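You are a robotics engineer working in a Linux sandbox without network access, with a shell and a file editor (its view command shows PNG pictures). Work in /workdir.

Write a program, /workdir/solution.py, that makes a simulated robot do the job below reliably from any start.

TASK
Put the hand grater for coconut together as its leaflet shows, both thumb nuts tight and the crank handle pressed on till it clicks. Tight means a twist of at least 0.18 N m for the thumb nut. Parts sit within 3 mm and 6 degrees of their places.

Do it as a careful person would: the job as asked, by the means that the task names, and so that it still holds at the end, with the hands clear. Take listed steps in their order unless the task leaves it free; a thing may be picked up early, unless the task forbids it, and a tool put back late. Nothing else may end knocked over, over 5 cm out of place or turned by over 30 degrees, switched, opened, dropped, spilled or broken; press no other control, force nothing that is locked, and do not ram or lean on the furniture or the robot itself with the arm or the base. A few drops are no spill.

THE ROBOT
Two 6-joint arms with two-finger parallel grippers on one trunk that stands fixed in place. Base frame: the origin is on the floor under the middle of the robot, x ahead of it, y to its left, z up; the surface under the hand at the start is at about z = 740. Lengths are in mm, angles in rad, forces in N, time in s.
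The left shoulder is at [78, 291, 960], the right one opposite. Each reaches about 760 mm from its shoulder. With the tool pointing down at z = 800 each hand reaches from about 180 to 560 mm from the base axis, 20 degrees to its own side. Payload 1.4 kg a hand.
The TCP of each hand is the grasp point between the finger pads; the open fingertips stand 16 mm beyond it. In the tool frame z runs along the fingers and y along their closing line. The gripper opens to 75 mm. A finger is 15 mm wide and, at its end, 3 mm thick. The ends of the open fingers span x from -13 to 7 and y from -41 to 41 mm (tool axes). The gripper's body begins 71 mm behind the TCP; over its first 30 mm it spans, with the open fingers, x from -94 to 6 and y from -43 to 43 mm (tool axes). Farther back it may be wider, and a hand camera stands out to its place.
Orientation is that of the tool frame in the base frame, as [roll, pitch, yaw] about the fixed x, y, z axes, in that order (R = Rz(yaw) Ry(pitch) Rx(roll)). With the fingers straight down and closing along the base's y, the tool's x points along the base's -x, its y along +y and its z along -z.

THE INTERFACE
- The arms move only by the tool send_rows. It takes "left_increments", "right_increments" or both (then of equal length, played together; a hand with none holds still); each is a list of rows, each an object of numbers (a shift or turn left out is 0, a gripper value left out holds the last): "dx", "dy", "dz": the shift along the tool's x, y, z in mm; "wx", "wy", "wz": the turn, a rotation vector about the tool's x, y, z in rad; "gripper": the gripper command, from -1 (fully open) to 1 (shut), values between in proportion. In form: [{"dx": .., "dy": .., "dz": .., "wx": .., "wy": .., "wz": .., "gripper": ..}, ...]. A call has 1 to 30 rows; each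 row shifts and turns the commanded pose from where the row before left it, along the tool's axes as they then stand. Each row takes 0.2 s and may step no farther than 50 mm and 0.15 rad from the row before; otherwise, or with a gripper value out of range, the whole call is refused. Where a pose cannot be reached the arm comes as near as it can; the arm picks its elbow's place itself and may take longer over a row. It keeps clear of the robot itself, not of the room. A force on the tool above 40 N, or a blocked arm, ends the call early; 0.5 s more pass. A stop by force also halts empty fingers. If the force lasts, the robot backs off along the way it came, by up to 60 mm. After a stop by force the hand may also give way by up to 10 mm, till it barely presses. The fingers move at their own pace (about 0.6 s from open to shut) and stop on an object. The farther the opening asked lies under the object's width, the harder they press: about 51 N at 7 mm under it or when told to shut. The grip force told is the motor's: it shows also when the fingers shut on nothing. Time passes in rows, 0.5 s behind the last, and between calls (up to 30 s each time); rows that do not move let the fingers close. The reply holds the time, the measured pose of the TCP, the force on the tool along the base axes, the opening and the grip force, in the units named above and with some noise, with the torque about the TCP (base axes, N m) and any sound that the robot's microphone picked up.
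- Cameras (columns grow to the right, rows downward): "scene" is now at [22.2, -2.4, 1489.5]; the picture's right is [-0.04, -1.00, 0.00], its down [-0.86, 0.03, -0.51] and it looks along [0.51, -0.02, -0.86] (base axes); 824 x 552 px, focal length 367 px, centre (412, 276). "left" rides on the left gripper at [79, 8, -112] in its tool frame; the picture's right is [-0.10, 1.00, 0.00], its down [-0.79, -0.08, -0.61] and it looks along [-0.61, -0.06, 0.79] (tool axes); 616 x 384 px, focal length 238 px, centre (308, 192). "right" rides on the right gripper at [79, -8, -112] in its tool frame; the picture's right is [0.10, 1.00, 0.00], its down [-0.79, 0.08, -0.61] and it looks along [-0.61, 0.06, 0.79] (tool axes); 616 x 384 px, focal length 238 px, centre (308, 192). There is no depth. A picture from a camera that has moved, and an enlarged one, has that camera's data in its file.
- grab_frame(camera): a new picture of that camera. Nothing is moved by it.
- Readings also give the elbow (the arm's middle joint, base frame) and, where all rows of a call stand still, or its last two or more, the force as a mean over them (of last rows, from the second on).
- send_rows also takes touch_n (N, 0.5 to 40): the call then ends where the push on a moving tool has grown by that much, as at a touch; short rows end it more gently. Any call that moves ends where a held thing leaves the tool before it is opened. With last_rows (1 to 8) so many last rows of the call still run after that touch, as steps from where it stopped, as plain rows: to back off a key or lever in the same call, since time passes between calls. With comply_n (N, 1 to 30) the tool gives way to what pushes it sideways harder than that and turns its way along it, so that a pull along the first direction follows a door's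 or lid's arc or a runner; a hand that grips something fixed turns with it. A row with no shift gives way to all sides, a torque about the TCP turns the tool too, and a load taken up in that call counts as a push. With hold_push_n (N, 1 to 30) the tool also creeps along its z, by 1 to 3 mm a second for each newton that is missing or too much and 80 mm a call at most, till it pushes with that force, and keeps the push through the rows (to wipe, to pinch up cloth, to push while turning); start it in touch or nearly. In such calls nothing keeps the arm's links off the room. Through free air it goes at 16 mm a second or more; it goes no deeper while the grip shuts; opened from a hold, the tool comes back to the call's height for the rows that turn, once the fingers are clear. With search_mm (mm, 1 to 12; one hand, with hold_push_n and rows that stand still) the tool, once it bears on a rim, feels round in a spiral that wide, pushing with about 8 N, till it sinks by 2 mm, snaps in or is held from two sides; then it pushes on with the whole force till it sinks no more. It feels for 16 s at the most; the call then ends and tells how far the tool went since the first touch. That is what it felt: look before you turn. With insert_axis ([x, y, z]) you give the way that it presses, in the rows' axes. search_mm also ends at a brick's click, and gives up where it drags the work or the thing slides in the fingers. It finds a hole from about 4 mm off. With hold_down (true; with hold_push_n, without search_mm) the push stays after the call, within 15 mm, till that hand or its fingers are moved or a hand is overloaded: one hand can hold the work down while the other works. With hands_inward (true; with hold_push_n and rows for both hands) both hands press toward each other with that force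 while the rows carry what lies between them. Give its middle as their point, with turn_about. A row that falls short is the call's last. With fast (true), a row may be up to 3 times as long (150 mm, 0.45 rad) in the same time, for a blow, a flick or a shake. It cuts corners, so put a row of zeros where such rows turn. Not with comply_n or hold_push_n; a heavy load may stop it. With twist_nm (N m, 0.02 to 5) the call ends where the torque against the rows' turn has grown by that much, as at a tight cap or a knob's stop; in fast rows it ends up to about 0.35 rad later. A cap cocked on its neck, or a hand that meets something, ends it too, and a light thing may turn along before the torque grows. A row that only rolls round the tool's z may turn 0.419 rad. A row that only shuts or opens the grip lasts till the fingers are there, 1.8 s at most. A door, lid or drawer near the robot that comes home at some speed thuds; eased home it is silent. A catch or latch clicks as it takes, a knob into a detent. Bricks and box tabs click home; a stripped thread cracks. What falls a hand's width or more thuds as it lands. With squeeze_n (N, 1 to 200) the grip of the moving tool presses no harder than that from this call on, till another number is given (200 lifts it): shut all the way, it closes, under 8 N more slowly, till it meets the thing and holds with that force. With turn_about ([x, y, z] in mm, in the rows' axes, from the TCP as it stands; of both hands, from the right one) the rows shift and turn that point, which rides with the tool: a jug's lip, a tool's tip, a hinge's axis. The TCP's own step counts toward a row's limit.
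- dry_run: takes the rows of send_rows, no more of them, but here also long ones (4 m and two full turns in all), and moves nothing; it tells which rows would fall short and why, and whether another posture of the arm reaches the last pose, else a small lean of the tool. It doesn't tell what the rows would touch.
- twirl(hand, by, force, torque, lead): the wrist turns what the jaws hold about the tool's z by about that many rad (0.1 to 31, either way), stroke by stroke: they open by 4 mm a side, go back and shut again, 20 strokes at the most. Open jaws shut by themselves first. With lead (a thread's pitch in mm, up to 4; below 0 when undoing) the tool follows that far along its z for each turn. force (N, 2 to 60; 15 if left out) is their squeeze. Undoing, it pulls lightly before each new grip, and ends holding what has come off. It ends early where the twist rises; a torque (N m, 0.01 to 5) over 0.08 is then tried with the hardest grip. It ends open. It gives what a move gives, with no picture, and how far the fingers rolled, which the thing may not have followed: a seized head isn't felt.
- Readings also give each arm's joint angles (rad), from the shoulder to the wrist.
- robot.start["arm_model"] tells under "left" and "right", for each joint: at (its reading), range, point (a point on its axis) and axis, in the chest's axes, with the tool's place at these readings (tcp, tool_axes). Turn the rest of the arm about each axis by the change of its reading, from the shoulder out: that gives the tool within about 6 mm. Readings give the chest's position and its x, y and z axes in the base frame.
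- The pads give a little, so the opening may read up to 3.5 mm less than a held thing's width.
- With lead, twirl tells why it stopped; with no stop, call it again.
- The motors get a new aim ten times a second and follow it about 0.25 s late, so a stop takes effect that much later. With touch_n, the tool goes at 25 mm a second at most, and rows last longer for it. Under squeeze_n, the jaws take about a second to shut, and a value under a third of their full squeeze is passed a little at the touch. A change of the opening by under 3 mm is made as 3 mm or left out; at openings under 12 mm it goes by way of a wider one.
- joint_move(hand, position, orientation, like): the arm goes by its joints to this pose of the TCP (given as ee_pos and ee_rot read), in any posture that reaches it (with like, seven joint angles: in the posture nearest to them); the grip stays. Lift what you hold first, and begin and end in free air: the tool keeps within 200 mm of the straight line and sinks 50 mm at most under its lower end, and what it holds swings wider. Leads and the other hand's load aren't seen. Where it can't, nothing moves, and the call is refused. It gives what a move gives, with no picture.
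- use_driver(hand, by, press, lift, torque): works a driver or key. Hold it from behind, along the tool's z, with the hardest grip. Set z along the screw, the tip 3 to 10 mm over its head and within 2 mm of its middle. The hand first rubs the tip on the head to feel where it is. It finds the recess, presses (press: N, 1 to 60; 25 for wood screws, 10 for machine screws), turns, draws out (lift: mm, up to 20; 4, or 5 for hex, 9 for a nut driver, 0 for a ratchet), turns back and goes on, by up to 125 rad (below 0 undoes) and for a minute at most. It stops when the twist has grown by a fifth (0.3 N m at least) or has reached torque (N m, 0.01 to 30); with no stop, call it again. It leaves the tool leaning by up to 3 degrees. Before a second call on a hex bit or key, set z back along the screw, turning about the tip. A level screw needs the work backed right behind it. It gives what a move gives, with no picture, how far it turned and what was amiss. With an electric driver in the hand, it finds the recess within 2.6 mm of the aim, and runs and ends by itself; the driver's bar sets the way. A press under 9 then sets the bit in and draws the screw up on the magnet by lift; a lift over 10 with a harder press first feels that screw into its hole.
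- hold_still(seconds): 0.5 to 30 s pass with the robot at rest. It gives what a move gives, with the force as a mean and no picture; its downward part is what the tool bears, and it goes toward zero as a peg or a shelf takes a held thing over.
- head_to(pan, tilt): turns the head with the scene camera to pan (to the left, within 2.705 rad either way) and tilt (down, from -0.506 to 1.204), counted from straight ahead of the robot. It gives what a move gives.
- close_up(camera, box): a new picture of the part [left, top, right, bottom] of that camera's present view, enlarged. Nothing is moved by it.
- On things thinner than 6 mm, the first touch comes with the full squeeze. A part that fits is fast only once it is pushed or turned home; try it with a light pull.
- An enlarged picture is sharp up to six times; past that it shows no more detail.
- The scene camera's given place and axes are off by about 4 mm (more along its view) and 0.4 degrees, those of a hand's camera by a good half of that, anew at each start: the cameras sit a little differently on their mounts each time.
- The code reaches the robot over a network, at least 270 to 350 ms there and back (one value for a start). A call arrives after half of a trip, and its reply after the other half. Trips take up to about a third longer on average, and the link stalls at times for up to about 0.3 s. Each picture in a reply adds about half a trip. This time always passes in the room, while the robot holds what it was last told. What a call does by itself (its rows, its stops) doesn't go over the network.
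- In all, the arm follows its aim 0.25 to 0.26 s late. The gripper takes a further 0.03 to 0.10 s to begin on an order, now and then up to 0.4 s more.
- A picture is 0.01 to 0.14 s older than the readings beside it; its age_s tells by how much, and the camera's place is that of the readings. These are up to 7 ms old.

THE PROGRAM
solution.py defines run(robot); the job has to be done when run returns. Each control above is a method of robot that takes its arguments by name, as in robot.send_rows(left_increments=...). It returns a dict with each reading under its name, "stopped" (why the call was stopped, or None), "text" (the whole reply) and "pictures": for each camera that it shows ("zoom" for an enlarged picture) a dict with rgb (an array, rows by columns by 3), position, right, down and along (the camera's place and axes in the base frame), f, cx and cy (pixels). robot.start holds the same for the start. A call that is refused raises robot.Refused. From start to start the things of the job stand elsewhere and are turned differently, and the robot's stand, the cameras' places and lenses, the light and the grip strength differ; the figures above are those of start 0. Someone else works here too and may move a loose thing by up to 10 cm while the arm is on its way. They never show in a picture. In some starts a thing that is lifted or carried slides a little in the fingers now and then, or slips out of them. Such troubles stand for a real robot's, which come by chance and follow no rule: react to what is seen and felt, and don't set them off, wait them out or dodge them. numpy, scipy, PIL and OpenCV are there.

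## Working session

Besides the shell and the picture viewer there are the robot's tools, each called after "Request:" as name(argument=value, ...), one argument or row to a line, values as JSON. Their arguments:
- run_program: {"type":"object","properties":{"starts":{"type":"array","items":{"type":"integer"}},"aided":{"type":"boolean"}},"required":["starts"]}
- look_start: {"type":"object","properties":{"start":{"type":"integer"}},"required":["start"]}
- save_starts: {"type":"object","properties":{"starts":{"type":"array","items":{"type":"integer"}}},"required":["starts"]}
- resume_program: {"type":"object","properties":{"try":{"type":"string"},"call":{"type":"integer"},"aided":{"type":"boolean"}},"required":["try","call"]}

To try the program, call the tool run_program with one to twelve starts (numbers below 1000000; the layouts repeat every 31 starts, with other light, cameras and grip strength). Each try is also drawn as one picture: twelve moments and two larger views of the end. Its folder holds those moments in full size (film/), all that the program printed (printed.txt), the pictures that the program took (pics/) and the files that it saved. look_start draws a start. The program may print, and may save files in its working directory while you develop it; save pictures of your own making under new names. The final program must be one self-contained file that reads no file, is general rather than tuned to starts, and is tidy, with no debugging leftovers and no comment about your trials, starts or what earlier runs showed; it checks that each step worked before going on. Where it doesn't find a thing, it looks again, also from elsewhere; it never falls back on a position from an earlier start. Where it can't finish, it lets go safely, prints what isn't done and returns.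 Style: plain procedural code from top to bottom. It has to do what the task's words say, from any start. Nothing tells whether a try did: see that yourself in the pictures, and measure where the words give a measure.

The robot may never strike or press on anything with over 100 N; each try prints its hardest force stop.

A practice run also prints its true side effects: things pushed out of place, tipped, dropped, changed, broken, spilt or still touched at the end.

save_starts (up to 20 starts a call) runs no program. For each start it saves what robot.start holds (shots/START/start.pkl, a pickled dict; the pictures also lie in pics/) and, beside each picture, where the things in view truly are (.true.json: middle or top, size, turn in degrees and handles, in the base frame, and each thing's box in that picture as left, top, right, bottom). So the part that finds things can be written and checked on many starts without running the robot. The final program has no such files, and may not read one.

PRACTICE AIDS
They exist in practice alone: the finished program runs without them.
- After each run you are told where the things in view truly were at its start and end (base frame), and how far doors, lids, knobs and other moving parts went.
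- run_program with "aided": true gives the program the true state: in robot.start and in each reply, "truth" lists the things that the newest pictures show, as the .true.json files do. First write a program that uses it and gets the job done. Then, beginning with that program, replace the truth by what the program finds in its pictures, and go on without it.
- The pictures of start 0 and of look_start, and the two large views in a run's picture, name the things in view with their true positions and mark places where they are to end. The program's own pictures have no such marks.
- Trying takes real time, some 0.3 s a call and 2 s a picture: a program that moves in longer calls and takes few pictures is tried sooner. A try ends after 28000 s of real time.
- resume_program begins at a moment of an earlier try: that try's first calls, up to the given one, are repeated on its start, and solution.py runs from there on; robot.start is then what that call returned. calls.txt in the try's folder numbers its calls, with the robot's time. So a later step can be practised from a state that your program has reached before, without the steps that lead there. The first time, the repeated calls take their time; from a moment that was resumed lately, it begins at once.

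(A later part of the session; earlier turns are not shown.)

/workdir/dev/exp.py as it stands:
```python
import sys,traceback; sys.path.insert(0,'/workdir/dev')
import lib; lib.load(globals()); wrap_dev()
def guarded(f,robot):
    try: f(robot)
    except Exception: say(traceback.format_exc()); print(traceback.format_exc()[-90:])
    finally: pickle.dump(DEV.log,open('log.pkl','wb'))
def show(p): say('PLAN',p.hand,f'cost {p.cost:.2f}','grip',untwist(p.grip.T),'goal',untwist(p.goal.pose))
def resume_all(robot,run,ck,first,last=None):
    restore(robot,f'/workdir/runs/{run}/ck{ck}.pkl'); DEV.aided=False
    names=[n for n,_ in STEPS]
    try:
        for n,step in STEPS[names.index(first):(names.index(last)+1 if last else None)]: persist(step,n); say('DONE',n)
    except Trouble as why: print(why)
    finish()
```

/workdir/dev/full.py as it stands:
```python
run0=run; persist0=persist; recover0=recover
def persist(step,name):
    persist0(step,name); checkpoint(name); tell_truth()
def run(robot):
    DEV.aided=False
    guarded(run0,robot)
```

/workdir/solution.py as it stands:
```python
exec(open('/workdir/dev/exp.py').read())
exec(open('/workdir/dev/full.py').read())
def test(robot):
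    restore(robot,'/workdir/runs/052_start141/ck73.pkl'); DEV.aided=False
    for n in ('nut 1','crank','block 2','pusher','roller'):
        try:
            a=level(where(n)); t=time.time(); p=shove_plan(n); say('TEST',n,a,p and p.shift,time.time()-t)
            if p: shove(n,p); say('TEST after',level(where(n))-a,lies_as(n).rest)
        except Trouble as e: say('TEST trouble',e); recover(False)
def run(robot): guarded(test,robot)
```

```bash
cd /workdir; grep ^FAIL tmp/vx_a.txt | head -30; tail -3 tmp/vx_a.txt; pgrep -f tmp/vx.py; cat tmp/t3.py; cat src/m9_run.py
```

```text
ok 0 3 pa (ro) (pu) tow fr bl bl fr ro ho nu nu !cr0 <the right arm stopped: slip> cr pu 22s
ok 1 3 pa fr (bl) ?bl <the left camera does not find the block 1> bl (bl) bl (ro) tow fr ro ho !nu0 <the right arm stopped: slip> !nu0 <the right arm stopped: slip> nu nu (cr) cr pu 33s
ok 2 3 pa (bl) (ro) (nu) !nu0 <the right arm stopped: slip> (nu) tow fr bl bl fr ro ho nu (nu) nu cr pu 35s
18590
exec(open('/workdir/tmp/st.py').read())
import copy
rng=np.random.default_rng(0)
def widen(view):
    """returns best fit pose"""
    x,P=now.x.copy(),now.P.copy(); frame=now.parts['frame']; home=where('frame'); best=None
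    small=shrunk(view,SC)
    for d in [np.zeros(3),*ring(RR,6)]:
        now.x,now.P=x.copy(),P.copy()
        note('frame','table',shifted(home,d),flat_spread(home,SD,.12))
        f=measure(small,'frame')
        if f and f.good:
            doubt_more('frame',flat_spread(home,2,.03)); f=measure(view,'frame')
            if f and f.good and (not best or f.quality*f.painted>best[0]): best=(f.quality*f.painted,where('frame'))
    now.x,now.P=x,P; now.parts['frame']=frame
    return best
state('52.139',350); 
for rs,ns,ref in (('52.139',(329,331,336,339,341,344),348),):
  state(rs,350); true=where('frame'); print(level(true))
  for SC,RR,SD in ((.5,65,20),(.35,65,22)):
    for n in ns:
        out=[]; t=time.time()
        for k in range(4):
            v=state(rs,n); now.lenience=0
            if 'frame' not in now.parts:
                v350=load_view('/workdir/runs/052_start139/ov/0350.pkl')
                for name in ('frame','pan','block 1','block 2'): on,W=v350.parts[name]; note(name,on,inv(where(on))@W,spread(.5,.005))
            T=shifted(pose(w=UP*rng.normal(0,.12))@shifted(true,-true[:3,3]),true[:3,3]+rot(UP*rng.uniform(0,7))@(25*(k+1),0,0))
            note('frame','table',T,spread(.5,.005)); b=widen(v)
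            out.append(b and (round(float(b[0]),2),round(gap(b[1],true)[0]),round(gap(b[1],true)[1]/DEG)))
        print(SC,n,out,'%.0fs'%(time.time()-t),flush=True)
# ---------------------------------------------------------------- after a trouble

def put_back(hand):
    """Lower what a hand holds, in whatever pose, to where it was picked up."""
    name = held_by(hand)
    approach(hand, now.lifted_to[hand])
    ease(hand, shifted(now.picked_at[hand], UP * 2), step=6., shake=.5)
    now.grip[hand] = Bag(width=opening_of(hand), loose=opening_of(hand) + 14)
    let_go(hand, 'table')
    now.lost.add(name)


def draw_back(hand):
    """Bring a hand out of wherever it is, and see whether and how it still holds its part."""
    name = held_by(hand)
    if name:
        call('hold_still', seconds=.8)
        doubt_more(name, grip_spread(relative(name), 3, .08))
        now.lost.discard(name)
        if opening_of(hand) < EMPTY:
            note(name, 'table', where(name), spread(1, .01))
            now.sag[hand] = now.bare_sag[hand]
            now.lost.add(name)
    if hand in now.way_back:
        if not held_by(hand):
            slide(hand, tool(hand))
            if now.reply[hand + '_grasp_force'] > 3:
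                set_grip(hand, opening_of(hand) + 14)
        slide(hand, now.way_back.pop(hand), step=12.)
    if held_by(hand) and not look(hand, name):
        put_back(hand)


def find_frame(places):
    """Look for a frame that has been moved; what is on it has gone along."""
    riders = {name: now.parts.pop(name) for name in list(now.parts) if now.parts[name].on == 'frame'}
    before = now.parts.pop('frame')
    try:
        for hand, T in places:
            look_from(hand, T)
            look(hand)
            if spot(now.view, 'frame', OUTLINES['frame']):
                for rider in riders.values():
                    rider.pose = HALF_TURNS[int(where('frame')[:3, 0] @ before.pose[:3, 0] < 0)] @ rider.pose
                return
    finally:
        now.parts = {'frame': before, **riders, **now.parts}
    raise Trouble('the frame cannot be found')


def find_again(name):
    """Look for a lost part from high up: first where it was, then all around."""
    near = where(name)[:3, 3]
    in_air = now.parts[name].on == 'table' and apply(where(name), now.parts[name].shape.corners)[:, 2].min() > TABLE + 6
    places = sorted(viewpoints(), key=lambda place: -seen_well(*place, near) + norm(place[1][:3, 3] - near) / 1000)
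    for hand, T in places[:0 if in_air else 2 if now.parts[name].on == 'table' else 5]:
        look_from(hand, T)
        if look(hand, name):
            return
    if name == 'frame':
        return find_frame(places[:6])
    search_anew(name)


def recover(afresh):
    for hand in HANDS:
        draw_back(hand)
        if afresh and held_by(hand):
            now.failed.append((hand, now.picked_at[hand]))
            put_back(hand)
    while now.lost:
        find_again(now.lost.pop())
    survey()


def persist(step, name):
    """Do a step; after a trouble, learn anew how things stand and try again, every third time with a new grip."""
    now.daring = now.lenience = 0.
    for tries in range(8):
        try:
            if tries:
                recover(tries % 3 == 0)
            return step(name)
        except (Trouble, ValueError) as why:
            print(f'{name}: {why}')
            say('TROUBLE', name, why, '' if isinstance(why, Trouble) else __import__('traceback').format_exc())
    raise Trouble(f'the {name} could not be fitted')


def finish():
    """Set down what is still held, and take the hands away."""
    for hand in HANDS:
        try:
            draw_back(hand)
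            if held_by(hand):
                plan = set_down_plan(held_by(hand), spots(held_by(hand)))
                if plan:
                    put_down(hand, plan.goal)
            park(hand)
        except Trouble as why:
            print(why)


# ---------------------------------------------------------------- the job

def find_parts(_):
    first = [(hand, viewpoint(hand, *place)) for hand in HANDS for place in ((25, 0, 0), (30, 1, 95), (25, 1, -95), (-20, 1, 0))]
    map_table(survey(first))


STEPS = [('parts', find_parts),
         ('pan', fit_pan),
         ('frame', bring_frame),
         ('block 1', lambda name: seat(name, block_goals)),
         ('block 2', lambda name: seat(name, block_goals)),
         ('frame', bring_frame),
         ('roller', fit_roller),
         ('hopper', lambda name: seat(name, hopper_goals, .5, 3.)),
         ('nut 1', fit_nut),
         ('nut 2', fit_nut),
         ('crank', fit_crank),
         ('pusher', lambda name: seat(name, pusher_goals))]


def run(robot):
    begin(robot)
    to_do = list(STEPS)
    try:
        while to_do:
            name, step = to_do[0]
            persist(step, name)
            say('DONE', name)
            to_do.pop(0)
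    except Exception as why:
        print(why)
        say('GIVE UP', __import__('traceback').format_exc())
    finish()
    print('Not done: ' + ', '.join(name for name, _ in to_do) if to_do else 'The grater is put together.')
```

```bash
cd /workdir; wc -l src/*; cat dev/build.py
```

```text
    28 src/m0_head.py
   133 src/m1_geometry.py
    78 src/m2_parts.py
   214 src/m3_arms.py
   199 src/m4_vision.py
   292 src/m5_motion.py
   279 src/m6_plan.py
   296 src/m6a_find.py
   297 src/m7_handle.py
   358 src/m8_steps.py
   186 src/m8a_tow.py
   138 src/m9_run.py
  2498 total
"""python dev/build.py dev  -> solution.py execs the sources with logging;  python dev/build.py -> tidy single file"""
import sys,glob,re,ast
if sys.argv[1:]==['dev']:
    open('/workdir/solution.py','w').write("exec(open('/workdir/dev/exp.py').read())\nexec(open('/workdir/dev/full.py').read())\n"); sys.exit()
src='\n\n\n'.join(open(f).read().strip('\n') for f in sorted(glob.glob('/workdir/src/m*.py')))+'\n'
lines=src.split('\n'); drop=set()
def is_say(n): return isinstance(n,ast.Expr) and isinstance(n.value,ast.Call) and getattr(n.value.func,'id','')=='say'
for n in ast.walk(ast.parse(src)):
    if is_say(n) or isinstance(n,ast.If) and not n.orelse and all(map(is_say,n.body)): drop|=set(range(n.lineno-1,n.end_lineno))
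out='\n'.join(l for i,l in enumerate(lines) if i not in drop); ast.parse(out); assert 'say(' not in out
open(sys.argv[1] if sys.argv[1:] else '/workdir/solution.py','w').write(out); print(len(out.split('\n')),'lines')
```

```bash
cd /workdir; cat src/m4_vision.py
```

```text
# ---------------------------------------------------------------- measuring a part in a picture

FINEST = dict(nut=1.7, pusher=1.4)  # pixels a mm at which knurled and rounded edges still look plain


def project(view, P):
    return P[..., :2] / np.maximum(P[..., 2:], 1) * view.f + view.centre


def paint_maps(rgb):
    """For each paint, the pixels that may show it."""
    r, g, b = np.moveaxis(np.log(cv2.GaussianBlur(rgb.astype(np.float32), (0, 0), .9) + 6), 2, 0)
    rosy, warm, light = r + b - 2 * g, r - b, (r + g + b) / 3
    plain = np.abs(rosy) < .26
    red, brass = (rosy > .22) & (r - g > .35), (rosy < -.24) & (warm > .75)
    black = np.where(light < 3.6, ~red & ~brass, (warm < .42) & plain & (light < 4.45))
    return np.array([red, brass, black, (warm < .42) & plain & (light > 3.7), (warm > .26) & plain & (light > 3.3)])


def as_view(hand, picture):
    """A picture made ready for measuring: log brightness, log colour, and the gripper that hides part of it."""
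    fade(hand)
    g = np.log(cv2.GaussianBlur(picture['rgb'].astype(np.float32), (0, 0), .7) + 18)
    return Bag(hand=hand, rgb=picture['rgb'], f=picture['f'], centre=np.array([picture['cx'], picture['cy']]) - .5,
               image=np.dstack([g.mean(2), 1.6 * (g[..., 0] - g[..., 1]), 1.2 * (g[..., 2] - g[..., 1])]), edges=None,
               paints=paint_maps(picture['rgb']), joints=read_joints(hand), size=np.array(g.shape[1::-1]),
               gripper=(finger_solids(now.reply[hand + '_gripper_width']), inv(mount(hand)), 1.5))


def shrunk(view, scale):
    if scale >= 1:
        return view
    rgb = cv2.resize(view.rgb, None, fx=scale, fy=scale, interpolation=cv2.INTER_AREA)
    return as_view(view.hand, dict(rgb=rgb, f=view.f * scale, cx=(view.centre[0] + .5) * scale, cy=(view.centre[1] + .5) * scale))


def pixels(maps, layer, u):
    u = np.round(u).astype(int)
    return maps[layer, u[..., 1].clip(0, maps.shape[1] - 1), u[..., 0].clip(0, maps.shape[2] - 1)]


def edge_maps(view):
    """For eight directions, how clear an edge runs across that direction at each pixel."""
    if view.edges is None:
        gx, gy = [cv2.Sobel(view.image, cv2.CV_32F, a, 1 - a) / 4 for a in (1, 0)]
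        xx, xy, yy = np.sum(gx * gx, 2), np.sum(gx * gy, 2), np.sum(gy * gy, 2)
        g = [np.sqrt(np.maximum(xx * c * c + 2 * xy * c * s + yy * s * s, 0))
             for c, s in np.float32([(np.cos(a), np.sin(a)) for a in np.arange(8) * np.pi / 8])]
        g = [np.maximum(g[k] - 1.5 * g[k - 4], 0) for k in range(8)]
        view.edges = np.array([cv2.GaussianBlur(cv2.dilate(e / (e + .1), np.ones((2, 2))), (0, 0), 1.1) for e in g])
    return view.edges


def edge_points(view, body, T, covers, spacing=4.):
    """The edges of a body at T (camera axes) that show: points in its axes, pixels and outward normals."""
    eye = inv(T)[:3, 3]
    f1, f2 = np.sum((eye - body.p) * body.n1, 1) > 0, np.sum((eye - body.p) * body.n2, 1) > 0
    i = np.flatnonzero((f1 != f2) | (body.sharp & f1))
    sight = unit(eye - body.p[i])
    corner, out = unit(body.n1[i] + body.n2[i]), unit(np.cross(body.t[i], sight))
    out *= np.where(np.sum(out * corner, 1) < 0, -1, 1)[:, None]
    rim = (f1 != f2)[i] & ~body.hollow[i]
    P = body.p[i] + body.bevel[i, None] * (
        np.where(rim[:, None], out, corner) - corner / np.maximum(np.sum(corner * body.n1[i], 1), .3)[:, None])
    C = apply(T, P)
    u = project(view, C)
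    run = (project(view, C + .1 * body.t[i] @ T[:3, :3].T) - u) * 10
    good = ((C[:, 2] > 20) & (u > 3).all(1) & (u < view.size - 4).all(1)
            & (np.abs(np.sum(sight * body.t[i], 1)) < .97))
    length = norm(run, axis=1) * body.length[i] * good
    k = np.flatnonzero(np.diff(np.floor(np.cumsum(length) / max(spacing, length.sum() / 900)), prepend=0) > 0)
    k = k[~hidden(body.solids, body.p[i[k]], eye, -.15)]
    for solids, S, margin in covers:
        k = k[~hidden(solids, apply(inv(S), C[k]), inv(S)[:3, 3], margin)]
    n = unit(run[k, ::-1] * (1, -1))
    n *= np.where(np.sum(n * (project(view, C[k] + .1 * out[k] @ T[:3, :3].T) - u[k]), 1) < 0, -1, 1)[:, None]
    g = np.c_[n, -np.sum(n * C[k, :2], 1) / C[k, 2]] * (view.f / C[k, 2:]) @ T[:3, :3]
    return Bag(P=P[k], u=u[k], n=n, rim=rim[k], paint=body.paint[i[k]], slope=np.c_[g, np.cross(P[k], g)])


def edges_near(view, points, reach):
    """Offsets and strengths of the clearest edges along each point's normal."""
    steps = np.arange(-reach - 2, reach + 3)[None, :, None] * points.n[:, None] + points.u[:, None]
    along = points.n[:, None, ::-1] * (1, -1)
    line = sum(cv2.remap(view.image, np.float32(steps + k * along), None, cv2.INTER_LINEAR, borderMode=cv2.BORDER_REPLICATE)
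               for k in range(-2, 3)) / 5
    g = norm(line[:, 2:] - line[:, :-2], axis=2)
    # An edge's strength is a ratio of brightness, but its place is where the plain brightness is steepest.
    steep = g * np.exp((line[:, 2:, 0] + line[:, :-2, 0]) / 2)
    a, b, c = steep[:, :-2], steep[:, 1:-1], steep[:, 2:]
    peak = np.where((b > a) & (b >= c), g[:, 1:-1], 0)
    offset = np.arange(-reach, reach + 1) + np.clip(.5 * (a - c) / np.minimum(a - 2 * b + c, -1e-6), -.5, .5)
    best = np.argsort(-peak, 1)[:, :4]
    peak = np.take_along_axis(peak, best, 1)
    return np.take_along_axis(offset, best, 1), peak ** 2 / (peak ** 2 + .06 ** 2)


def edge_score(view, u, n):
    """How well sets of pixels u lie on edges that have the normals n."""
    return pixels(edge_maps(view), np.round(np.arctan2(n[:, 1], n[:, 0]) * 8 / np.pi).astype(int) % 8, u).mean(-1)


def refine(view, body, T, expected, doubt, covers):
    """Draw the body from T onto the picture's edges. It is expected at a pose with that covariance."""
    for reach, blur in ((7, 2.4), (4, 1.2), (3, .8)):
        points = edge_points(view, body, T, covers)
        if len(points.u) < 12:
            return None
        offset, strength = edges_near(view, points, reach)
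        J, prior, d = points.slope, untwist(inv(T) @ expected), np.zeros(6)
        for width in blur * np.linspace(1.6, 1, 5):
            w = strength * np.exp(-.5 * ((offset - (J @ d)[:, None]) / width) ** 2)
            w /= w.sum(1, keepdims=True) + .15
            weight, pull = .3 / width ** 2 * (J.T * w.sum(1)) @ J, .3 / width ** 2 * J.T @ (w * offset).sum(1)
            d = prior + doubt @ np.linalg.solve(np.eye(6) + weight @ doubt, pull - weight @ prior)
        T = T @ twist(d)
    # Neighbouring points share the model's faults, so many of them tell no more than a few.
    trust = min(1, 70 / len(w)) / (1 + (.25 * view.f / np.median(apply(T, points.P)[:, 2])) ** 2)
    weight, pull = trust * weight, trust * (pull - weight @ d + weight @ untwist(inv(expected) @ T))
    strained = np.linalg.solve(np.eye(6) + weight @ doubt, pull)
    quality, surprise = w.sum(1).mean(), np.sqrt(strained @ doubt @ strained)
    painted = pixels(view.paints, points.paint, points.u - (2 + view.f / 250) * points.n).mean()
    return Bag(T=T, view=view, points=points, weight=weight, pull=pull, quality=quality, surprise=surprise, painted=painted)


def is_good(name, fit):
    """Whether a fit can be trusted. The bright pan shows few inner edges, but on the red frame its paint is telling."""
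    least = .45 if name == 'pan' and now.parts[name].on == 'frame' and fit.painted > .9 else .58 - now.lenience
    return fit.quality > least and fit.painted > (.08 if fit.quality > .76 else .25) and fit.surprise < 5.5


def match(view, body, expected, doubt, covers):
    """Find a body near its expected pose: a coarse search over the ways in which it is most in doubt, then refine."""
    points = edge_points(view, body, expected, covers)
    if len(points.u) < 12:
        return None
    root = np.linalg.cholesky(doubt)
    _, pace, ways = np.linalg.svd(points.slope @ root / np.sqrt(len(points.u)), full_matrices=False)
    starts = [np.zeros(6)]
    if pace[0] > 1:
        step = 1.3
        while np.prod(2 * np.floor(3 * pace / step) + 1) > 9000:
            step *= 1.1
        z = np.stack(np.meshgrid(*[np.arange(-k, k + 1) * step / s for s, k in zip(pace, np.floor(3 * pace / step))]), -1)
        z = z.reshape(-1, 6)
        z = z[norm(z, axis=1) < 3.6]
        shifts = z @ ways @ root.T
        few = slice(None, None, 1 + len(points.u) // 160)
        moved = np.einsum('kij,nj->kni', Rotation.from_rotvec(shifts[:, 3:]).as_matrix(), points.P[few]) + shifts[:, None, :3]
        score = edge_score(view, project(view, apply(expected, moved)), points.n[few]) * (1 - .01 * np.sum(z * z, 1))
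        starts = []
        while len(starts) < 3 and score.max() > 0:
            best = score.argmax()
            starts.append(shifts[best])
            score[(norm((z - z[best]) * pace, axis=1) < 2.5 * step) | (score < .75 * score[best])] = 0
    fits = [refine(view, body, expected @ twist(d), expected, doubt, covers) for d in starts]
    return max(filter(None, fits), key=lambda fit: fit.quality - .004 * fit.surprise ** 2, default=None)


def covers_in(view, name=None):
    """What may hide a part: the gripper and the other parts."""
    back = inv(camera(view.hand))
    return [view.gripper] + [(part.shape.solids, back @ where(n), .3) for n, part in now.parts.items() if n != name]


def measure(view, name, leeway=(), body=None):
    """Measure a part in a view, by its own shape or by the given one, and take the measure in if it is found there.

    Where it does not fit well, it may have shifted: each of the doubts in leeway is then tried in turn.
    """
    hand, part = view.hand, now.parts[name]

    def in_camera():
        return inv(camera(hand)) @ where(name)

    expected = in_camera()
    corners = apply(expected, part.shape.corners)
    u = project(view, corners)
    if corners[:, 2].max() < 30 or (u.max(0) < 0).any() or (u.min(0) > view.size).any():
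        return None
    view = shrunk(view, FINEST.get(kind_of(name), np.inf) * norm(expected[:3, 3]) / view.f)
    H, covers = slope(in_camera, [hand, name, part.on]), covers_in(view, name)
    if np.sqrt(np.diag(H @ now.P @ H.T)[:3].sum()) > .4 * np.ptp(part.shape.corners, axis=0).max():
        return None
    slack = spread(.25, .35 / np.ptp(part.shape.corners, axis=0).max())
    fit, added = None, 0
    for more in (0, *leeway):
        if fit and fit.good and fit.quality > .68:
            break
        new = match(view, body or part.shape, expected, H @ now.P @ H.T + slack + more, covers)
        if new:
            new.good = is_good(name, new)
            if not fit or (new.good, new.quality) > (fit.good, fit.quality + .04):
                fit, added = new, more
    if fit and fit.good:
        doubt_more(name, added)
        loosen = inv(np.eye(6) + fit.weight @ slack)
        absorb(H, loosen @ fit.weight, loosen @ fit.pull)
    return fit
```

```bash
cd /workdir; cat src/m6a_find.py
```

```text
# ---------------------------------------------------------------- finding parts in a picture

def outline(core, radius, step, turns, merit, rest=(0, 0, 0)):
    """How a part that lies in one way is searched for: a disc that shows its paint, the steps, and the merit of a find."""
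    return Bag(core=np.array(core, float), radius=radius, step=step, turns=turns, merit=merit, rest=np.array(rest) * DEG)


# For each kind, first the way in which it is laid out, then the ways in which it may lie after a slip.
OUTLINES = dict(
    frame=[outline((0, 0, 18), 60, 10., range(0, 180, 6), .6)],
    hopper=[outline((0, 0, 3), 54, 6., range(0, 180, 6), .54)],
    pan=[outline((0, 0, 20), 36, 6., range(0, 180, 6), .61)],
    roller=[outline((0, 0, 0), 14, 4., range(0, 360, 6), .5)],
    crank=[outline((12, 0, 0), 6, 2.5, range(0, 360, 8), .62, (turn, 0, 0)) for turn in (88, -88)],
    block=[outline((0, 0, 18), 9, 2.5, range(0, 180, 10), .54), outline((0, 0, 14), 7, 2.5, range(0, 360, 10), .55, (90, 0, 0)),
           outline((0, 0, 9), 7, 2.5, range(0, 360, 10), .55, (0, 90, 0)), outline((0, 0, 12), 8, 2.5, range(0, 180, 10), .62, (180, 0, 0))],
    nut=[outline((0, 0, 18), 6, 2.5, range(0, 360, step), merit, (0, turn, 0))
         for turn, step, merit in ((0, 360, .58), (69, 15, .58), (90, 15, .58), (180, 360, .63))],
    pusher=[outline((0, 0, 50), 20, 3.5, range(0, 180, 12), .59)]
    + [outline((0, 0, 26), 18, 3.5, range(0, 360, 10), .59, rest) for rest in ((83.6, 0, 0), (0, 81.8, 0))])
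WOOD = PAINTS.index('wood')


def ring(radius, count=8):
    t = np.arange(count) * 2 * np.pi / count
    return np.c_[np.cos(t), np.sin(t), np.zeros(count)] * radius


def resting(kind, sort):
    """The pose of a part that lies on the table in that way, with its core over the origin."""
    T = pose(w=sort.rest)
    return shifted(T, apply(T, sort.core) * (-1, -1, 0) + UP * (TABLE - apply(T, SHAPES[kind].corners)[:, 2].min()))


def masked(view, covers):
    """The pixels that these solids hide."""
    mask = np.zeros(view.rgb.shape[:2], np.uint8)
    for solids, T, _ in covers:
        for C in (apply(T, s.corners) for s in solids):
            if C[:, 2].min() > 1:
                cv2.fillConvexPoly(mask, cv2.convexHull(np.int32(project(view, C).clip(-9999, 9999))), 1)
    return mask > 0


def in_sight(view, unhidden, C):
    """Which of the points C (camera axes) show in a view, and their pixels."""
    u = project(view, C)
    return (C[..., 2] > 20) & (u > 0).all(-1) & (u < np.array(unhidden.shape[::-1]) - 1).all(-1) & pixels(unhidden[None], 0, u), u


def gripper_pixels(view):
    mask = masked(view, [view.gripper])
    mask[int(.7 * len(mask)):, int(.3 * mask.shape[1]):int(.74 * mask.shape[1])] = True
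    return mask


def unhidden(view):
    """The pixels that show neither the gripper nor a known part."""
    return ~morph(masked(view, covers_in(view)) | gripper_pixels(view), cv2.MORPH_DILATE, 3)


def sightings(view, kind, sort):
    """Poses on the table at which a wide view may show a part of that kind, with their scores, best first."""
    body, T = SHAPES[kind], resting(kind, sort)
    back, free, paint = inv(camera(view.hand)), unhidden(view), PAINTS.index(body.solids[0].paint)
    core, reach = apply(T, sort.core), norm(apply(T, body.corners)[:, :2], axis=1).max()
    places = np.stack(np.meshgrid(np.arange(60, 820, sort.step), np.arange(-820, 820, sort.step), [0]), -1).reshape(-1, 3)
    C = apply(back, places + core)
    places = places[in_sight(view, free, C)[0] & (norm(C, axis=1) < 620)]
    promise = np.ones(len(places))
    for points, layer, least in ((core + ring(sort.radius), paint, .7), (UP * TABLE + ring(reach + 12, 16), WOOD, .3)):
        shows, u = in_sight(view, free, apply(back, places[:, None] + points))
        share = np.sum(shows & pixels(view.paints, layer, u), 1) / np.maximum(shows.sum(1), .6 * len(points))
        places, promise = places[share >= least], (promise * share)[share >= least]
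    busy = np.min([cv2.GaussianBlur(edges * free, (0, 0), 9) for edges in edge_maps(view)], 0)
    promise *= pixels(busy[None], 0, project(view, apply(back, places + core))) if paint == WOOD else 1
    scale = min(1, 620 / (sort.step * view.f))
    small, found = shrunk(view, scale), []
    for _ in range(12 if paint == WOOD else 5):
        if not promise.any():
            break
        patch = norm(places - places[promise.argmax()], axis=1) < 40 + reach / 4
        P, promise = places[patch & (promise > 0)], promise * ~patch
        for angle in sort.turns:
            S = pose(w=UP * angle * DEG) @ T
            points = edge_points(small, body, back @ shifted(S, P.mean(0)), [], 2.)
            few = slice(None, None, 1 + len(points.u) // 70)
            if len(points.u) < 10:
                continue
            C = apply(back @ S, points.P[few]) + (P @ back[:3, :3].T)[:, None]
            shows, u = in_sight(view, free, C)
            n, side = points.n[few], np.round(np.arctan2(points.n[few, 1], points.n[few, 0]) * 8 / np.pi).astype(int) % 8
            inside, outside = [pixels(view.paints, points.paint[few], u + k * n / scale) for k in (-2, 2.5)]
            score = pixels(edge_maps(small), side, project(small, C)) * (.4 + .6 * inside)
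            score *= 1 - .6 * (outside & points.rim[few] & (points.paint[few] != WOOD))
            score = np.sum(score * shows, 1) / np.maximum(shows.sum(1), .8 * len(n))
            found += [Bag(T=shifted(S, P[k]), score=score[k], sort=sort) for k in np.argsort(-score)[:2]]
    best = []
    for one in sorted(found, key=lambda one: -one.score):
        if len(best) < 6 and all(gap(one.T, b.T) @ np.array([1, 50]) > 25 for b in best):
            best.append(one)
    return best


def share_in_sight(view, name):
    """How much of a part's edges would show in a view if its own solids alone hid them."""
    body, T = now.parts[name].shape, inv(camera(view.hand)) @ where(name)
    C = apply(T, body.dots)
    shows, u = in_sight(view, np.ones(view.rgb.shape[:2], bool), C)
    for solids, S, _ in covers_in(view, name):
        shows &= ~hidden(solids, apply(inv(S), C), inv(S)[:3, 3], 0)
    return shows.mean()


def merit_of(name, fit):
    """How surely a fit shows that part: by its edges, its paint within them, and other paint around them."""
    if not fit or not fit.good:
        return 0
    body, view, points = now.parts[name].shape, fit.view, fit.points
    paint = body.solids[0].paint
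    paints = {s.paint for s in body.solids} | ({'steel'} if paint == 'black' else set())
    within = masked(view, [(body.solids, fit.T, 0)])
    inner = morph(within, cv2.MORPH_ERODE, 3) & ~masked(view, [view.gripper])
    filled = view.paints[[PAINTS.index(p) for p in paints]].any(0)[inner].sum() / max(inner.sum(), 1)
    beside = (points.u + (3 + view.f / 200) * points.n)[points.rim]
    beside = beside[~pixels((within | masked(view, covers_in(view, name)))[None], 0, beside)]
    alike = pixels(view.paints, PAINTS.index(paint), beside) & ~pixels(view.paints, WOOD, beside)
    return fit.quality * filled * (1 - alike.sum() / max(len(beside), 1) * (.15 if paint in ('steel', 'red') else .8))


def try_sighting(view, name, T, sort):
    """Note a part as it was sighted, along that line of sight, and measure it in an enlarged view."""
    note(name, 'table', T, flat_spread(T, 60, 1.5 / len(sort.turns) if len(sort.turns) > 1 else .01))
    sight = unit(apply(inv(T), camera(view.hand)[:3, 3]) - sort.core)
    A = (np.eye(3) - np.outer(sight, sight)) @ np.c_[np.eye(3), np.cross(sort.core, np.eye(3))] / (.5 * sort.step)
    absorb(slope(lambda: inv(camera(view.hand)) @ where(name), [view.hand, name]), A.T @ A, np.zeros(6))
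    fit = measure(view, name)
    return merit_of(name, fit) * (share_in_sight(view, name) > .8)


def spot(wide, name, sorts):
    """Look for a part that is not noted yet: try its best sightings, the best also turned, and keep what fits best."""
    before, best = (now.x, now.P), None
    seen = [sightings(wide, kind_of(name), sort)[:4 if len(sorts) == 1 else 2] for sort in sorts]
    least = max([.33] + [.8 * one.score for one in sum(seen, [])])
    for one in [one for one in sum(seen, []) if one.score > least] + [None]:
        if one is None:
            if not best or len(best.sort.turns) == 1:
                break
            core = apply(best.part.pose, best.sort.core)
            one = Bag(T=shifted(pose(w=UP * best.sort.turns.stop / 2 * DEG) @ shifted(best.part.pose, -core), core), sort=best.sort)
        now.x, now.P = before[0].copy(), before[1].copy()
        merit = try_sighting(photo(wide.hand, apply(one.T, SHAPES[kind_of(name)].corners)), name, one.T, one.sort)
        part = now.parts.pop(name)
        say('sighting', name, round(merit, 2), level(one.T), one.sort.rest / DEG)
        if merit - one.sort.merit > (best.lead if best else 0):
            best = Bag(lead=merit - one.sort.merit, state=(now.x, now.P), part=part, sort=one.sort)
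    now.x, now.P = best.state if best else before
    if best:
        now.parts[name] = best.part
        now.unsure[name] = camera(wide.hand)[:3, 3]
    return bool(best)


def confirm(wide, name):
    """Look at a newly found part from a second place; it is forgotten if it is not there."""
    eye = camera(wide.hand)[:3, 3]
    if norm(eye - now.unsure[name]) > 60 and norm(eye - where(name)[:3, 3]) < 560 and share_in_sight(wide, name) > .85:
        view = photo(wide.hand, apply(where(name), now.parts[name].shape.corners))
        fit = measure(view, name, leeway(name))
        merit = merit_of(name, fit)
        say('confirm', name, round(merit, 2))
        del now.unsure[name]
        if merit < OUTLINES[kind_of(name)][0].merit - .1:
            del now.parts[name]


def missing():
    return sorted((name for name in NAMES if name not in now.parts), key=lambda name: list(OUTLINES).index(kind_of(name)))


def search(hand, tipped=False):
    """From where the hand is: tie its camera to the known parts, confirm the new ones and look for the missing ones."""
    look(hand)
    wide = now.view
    if not now.parts or any(fit and fit.good for name, fit in now.fits.items() if now.parts[name].on != hand):
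        for name in list(now.unsure):
            confirm(wide, name)
        in_vain = set()
        for name in missing():
            sorts = OUTLINES[kind_of(name)]
            if kind_of(name) not in in_vain and not spot(wide, name, sorts if tipped else sorts[:1]):
                in_vain.add(kind_of(name))
    return wide


def hull(points):
    """The cells within the hull of points that are given in cells, column first."""
    return cv2.fillConvexPoly(np.zeros(CELLS, np.uint8), cv2.convexHull(np.int32(np.round(points))), 1) > 0


def morph(cells, how, size):
    return cv2.morphologyEx(np.uint8(cells), how, np.ones((size, size))) > 0


def table_top(wooden, near):
    """The cells between the table's ends and behind its front edge, which the wooden cells near the parts show best."""
    angle = cv2.minAreaRect(np.float32(CELL_MIDDLES[wooden & near, :2]))[2] * DEG
    along, depth = sorted(np.moveaxis((CELL_MIDDLES @ rot(UP * angle))[..., :2], 2, 0), key=lambda side: -np.ptp(side[wooden]))
    depth = depth * np.sign(depth[wooden & near].mean())
    return (depth > depth[wooden & near].min() + 5) & (along > along[wooden].min() + 5) & (along < along[wooden].max() - 5)


def map_table(views):
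    """From the views of the survey: which cells are bare table, and how high other things may stand on the rest."""
    shown, bare = np.zeros(CELLS), np.zeros(CELLS)
    for view in views:
        steady = now.x[SLOT[view.hand]]
        back = inv(ARM_BASE[view.hand] @ twist(steady[12:18]) @ chain(view.joints + steady[:6]) @ mount(view.hand))
        parts = masked(view, [(part.shape.solids, back @ where(name), 0) for name, part in now.parts.items()])
        covered = morph(parts | gripper_pixels(view), cv2.MORPH_DILATE, 7)
        plain = view.paints[WOOD] & (norm(np.gradient(view.image[..., 0]), axis=0) < .065)
        C = apply(back, CELL_MIDDLES)
        shows, u = in_sight(view, ~covered, C)
        shows &= norm(C, axis=-1) < 750
        shown += shows
        bare += shows & pixels(morph(plain | covered, cv2.MORPH_ERODE, 5)[None], 0, u)
    under = np.any([footprint(part.shape, where(name), 1) for name, part in now.parts.items()], 0)
    clear = under | (bare >= np.maximum(1, .35 * shown))
    between = hull(np.argwhere(under)[:, ::-1])
    top = table_top(morph(clear, cv2.MORPH_OPEN, 6) | under, morph(between, cv2.MORPH_DILATE, 31))
    clutter = morph(morph(top & ~clear, cv2.MORPH_CLOSE, 3) & ~under, cv2.MORPH_OPEN, 3)
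    now.ground = TABLE + clutter * np.clip(1.5 * CELL * cv2.distanceTransform(np.uint8(clutter), cv2.DIST_L2, 5), 80, 200)
    beside = top & morph(between, cv2.MORPH_DILATE, 25) & morph(bare >= np.maximum(2, .7 * shown), cv2.MORPH_CLOSE, 3)
    now.table = (between | beside) & ~clutter


# ---------------------------------------------------------------- surveying the table

def viewpoint(hand, inward, out, roll):
    """A pose high over the table: turned inward and rolled by these angles, and near (0) or far (1)."""
    side = 1 if hand == 'right' else -1
    return ARM_BASE[hand] @ chain([side * inward * DEG, .1 + .28 * out, 1.55 - .28 * out, 1.44, 0, side * roll * DEG])


def viewpoints():
    return [(hand, viewpoint(hand, inward, out, roll)) for hand in HANDS
            for inward in (-25, 0, 25, 50) for out in (0, 1) for roll in (-95, 0, 95)]


def look_from(hand, T):
    park(other(hand))
    if not held_by(hand):
        set_fingers(hand, 0)
    travel(hand, T)


def seen_well(hand, T, P):
    """How well the hand's camera would see points with the tool at T, from 0 to 1."""
    lens, C = now.lens[hand], apply(inv(T @ mount(hand)), P)
    u = np.abs(project(lens, C) - lens.centre * (1, .72)) / lens.centre
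    behind_hand = (project(lens, C)[..., 1] > lens.centre[1] * (.72 + 1.6 * u[..., 0])) & (u[..., 0] < .5)
    return ((C[..., 2] > 20) & (u < (.88, .6)).all(-1) & ~behind_hand) * np.clip((600 - norm(C, axis=-1)) / 200, 0, 1)


def survey(first=(), near=None):
    """Look from the given places, then from those that show most of what is still wanted, till all parts are sure."""
    places, views, first, seen, hand = viewpoints(), [], list(first), np.zeros(CELLS), None
    while first or missing() or now.unsure:
        if len(views) > 24:
            raise Trouble(f"the {' and '.join(missing() + list(now.unsure))} cannot be found")
        if first:
            hand, T = first.pop(0)
        else:
            known = np.array([where(name)[:3, 3] for name in now.parts] if near is None else [near]).reshape(-1, 3)
            off = norm(CELL_MIDDLES[:, :, None, :2] - known[:, :2], axis=-1).min(-1, initial=600)
            wanted = (np.exp(-(off / 150) ** 2) + .01) * .3 ** seen * bool(missing())

            def gain(place):
                sure = sum(seen_well(*place, where(name)[:3, 3]) for name, eye in now.unsure.items()
                           if norm((place[1] @ mount(place[0]))[:3, 3] - eye) > 80)
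                return (np.sum(wanted * seen_well(*place, CELL_MIDDLES)) / (wanted.sum() + 1e-9) + sure / 3) * (1 if place[0] == hand else .8)

            hand, T = places.pop(int(np.argmax([gain(place) for place in places])))
        look_from(hand, T)
        views.append(search(hand, tipped=near is not None or len(views) > 14))
        seen += seen_well(hand, T, CELL_MIDDLES)
        say('view', hand, 'missing', missing(), 'unsure', list(now.unsure))
    return views


def search_anew(name):
    """Forget how a part lies and search for it, first round its last place."""
    near = where(name)[:3, 3]
    del now.parts[name]
    survey(near=near)
```

```bash
cd /workdir; grep -n -A14 "^def note\|^def where\|^def doubt_more" src/m3_arms.py | head -70; grep -n -A48 "^def look(" src/*.py | cut -d- -f3- | head -70
```

```text
136:def where(name):
137-    """The pose of a part, a tool or the table."""
138-    if name == 'table':
139-        return np.eye(4)
140-    return tool(name) if name in HANDS else where(now.parts[name].on) @ relative(name)
141-
142-
143-def relative(name):
144-    return now.parts[name].pose @ twist(now.x[SLOT[name]])
145-
146-
147-def spread(mm, rad):
148-    """The doubt in a pose, as a covariance, from its spread along and about the axes."""
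149-    return np.diag(np.r_[np.broadcast_to(mm, 3), np.broadcast_to(rad, 3)] ** 2)
150-
--
170:def note(name, on, T, doubt):
171-    """Note a part anew at the pose T on its carrier, with that much doubt in its own axes."""
172-    now.parts[name] = Bag(on=on, pose=T, shape=SHAPES[kind_of(name)])
173-    k = SLOT[name]
174-    now.x[k] = now.P[k] = now.P[:, k] = 0
175-    now.P[k, k] = doubt
176-
177-
178:def doubt_more(name, doubt):
179-    now.P[SLOT[name], SLOT[name]] += doubt
180-
181-
182-def slope(pose_now, names):
183-    """How a pose changes, in its own axes, with the filter's numbers for these hands and parts."""
184-    H, back = np.zeros((6, len(now.x))), inv(pose_now())
185-    for name in set(names) & set(SLOT):
186-        for i in range(SLOT[name].start, SLOT[name].stop):
187-            now.x[i] += 1e-6
188-            D = back @ pose_now() / 1e-6
189-            now.x[i] -= 1e-6
190-            H[:, i] = D[0, 3], D[1, 3], D[2, 3], D[2, 1], D[0, 2], D[1, 0]
191-    return H
192-
src/m5_motion.py:275:def look(hand, *names, at=None):
    """Measure the named parts, and the others in view with them. Tells whether all named ones were found."""
    if at is None and names:
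        at = np.concatenate([apply(where(n), now.parts[n].shape.corners) for n in names])
    view = photo(hand, at)
    order = sorted(now.parts, key=lambda n: (n != 'frame', -np.ptp(now.parts[n].shape.corners, axis=0).prod()))
    if held_by(hand):
        doubt_more(held_by(hand), grip_spread(relative(held_by(hand)), .15, .004))
    now.fits = {n: measure(view, n, leeway(n) if n in names else ()) for n in order if now.parts[n].on != other(hand)}
    now.view = view
    return all(map(was_seen, names))


def must_see(hand, *names, at=None):
    if not look(hand, *names, at=at):
        now.lost |= {n for n in names if not was_seen(n)}
        now.lenience = min(now.lenience + .02, .1)
        raise Trouble(f"the {hand} camera does not find the {' and '.join(now.lost)}")
```

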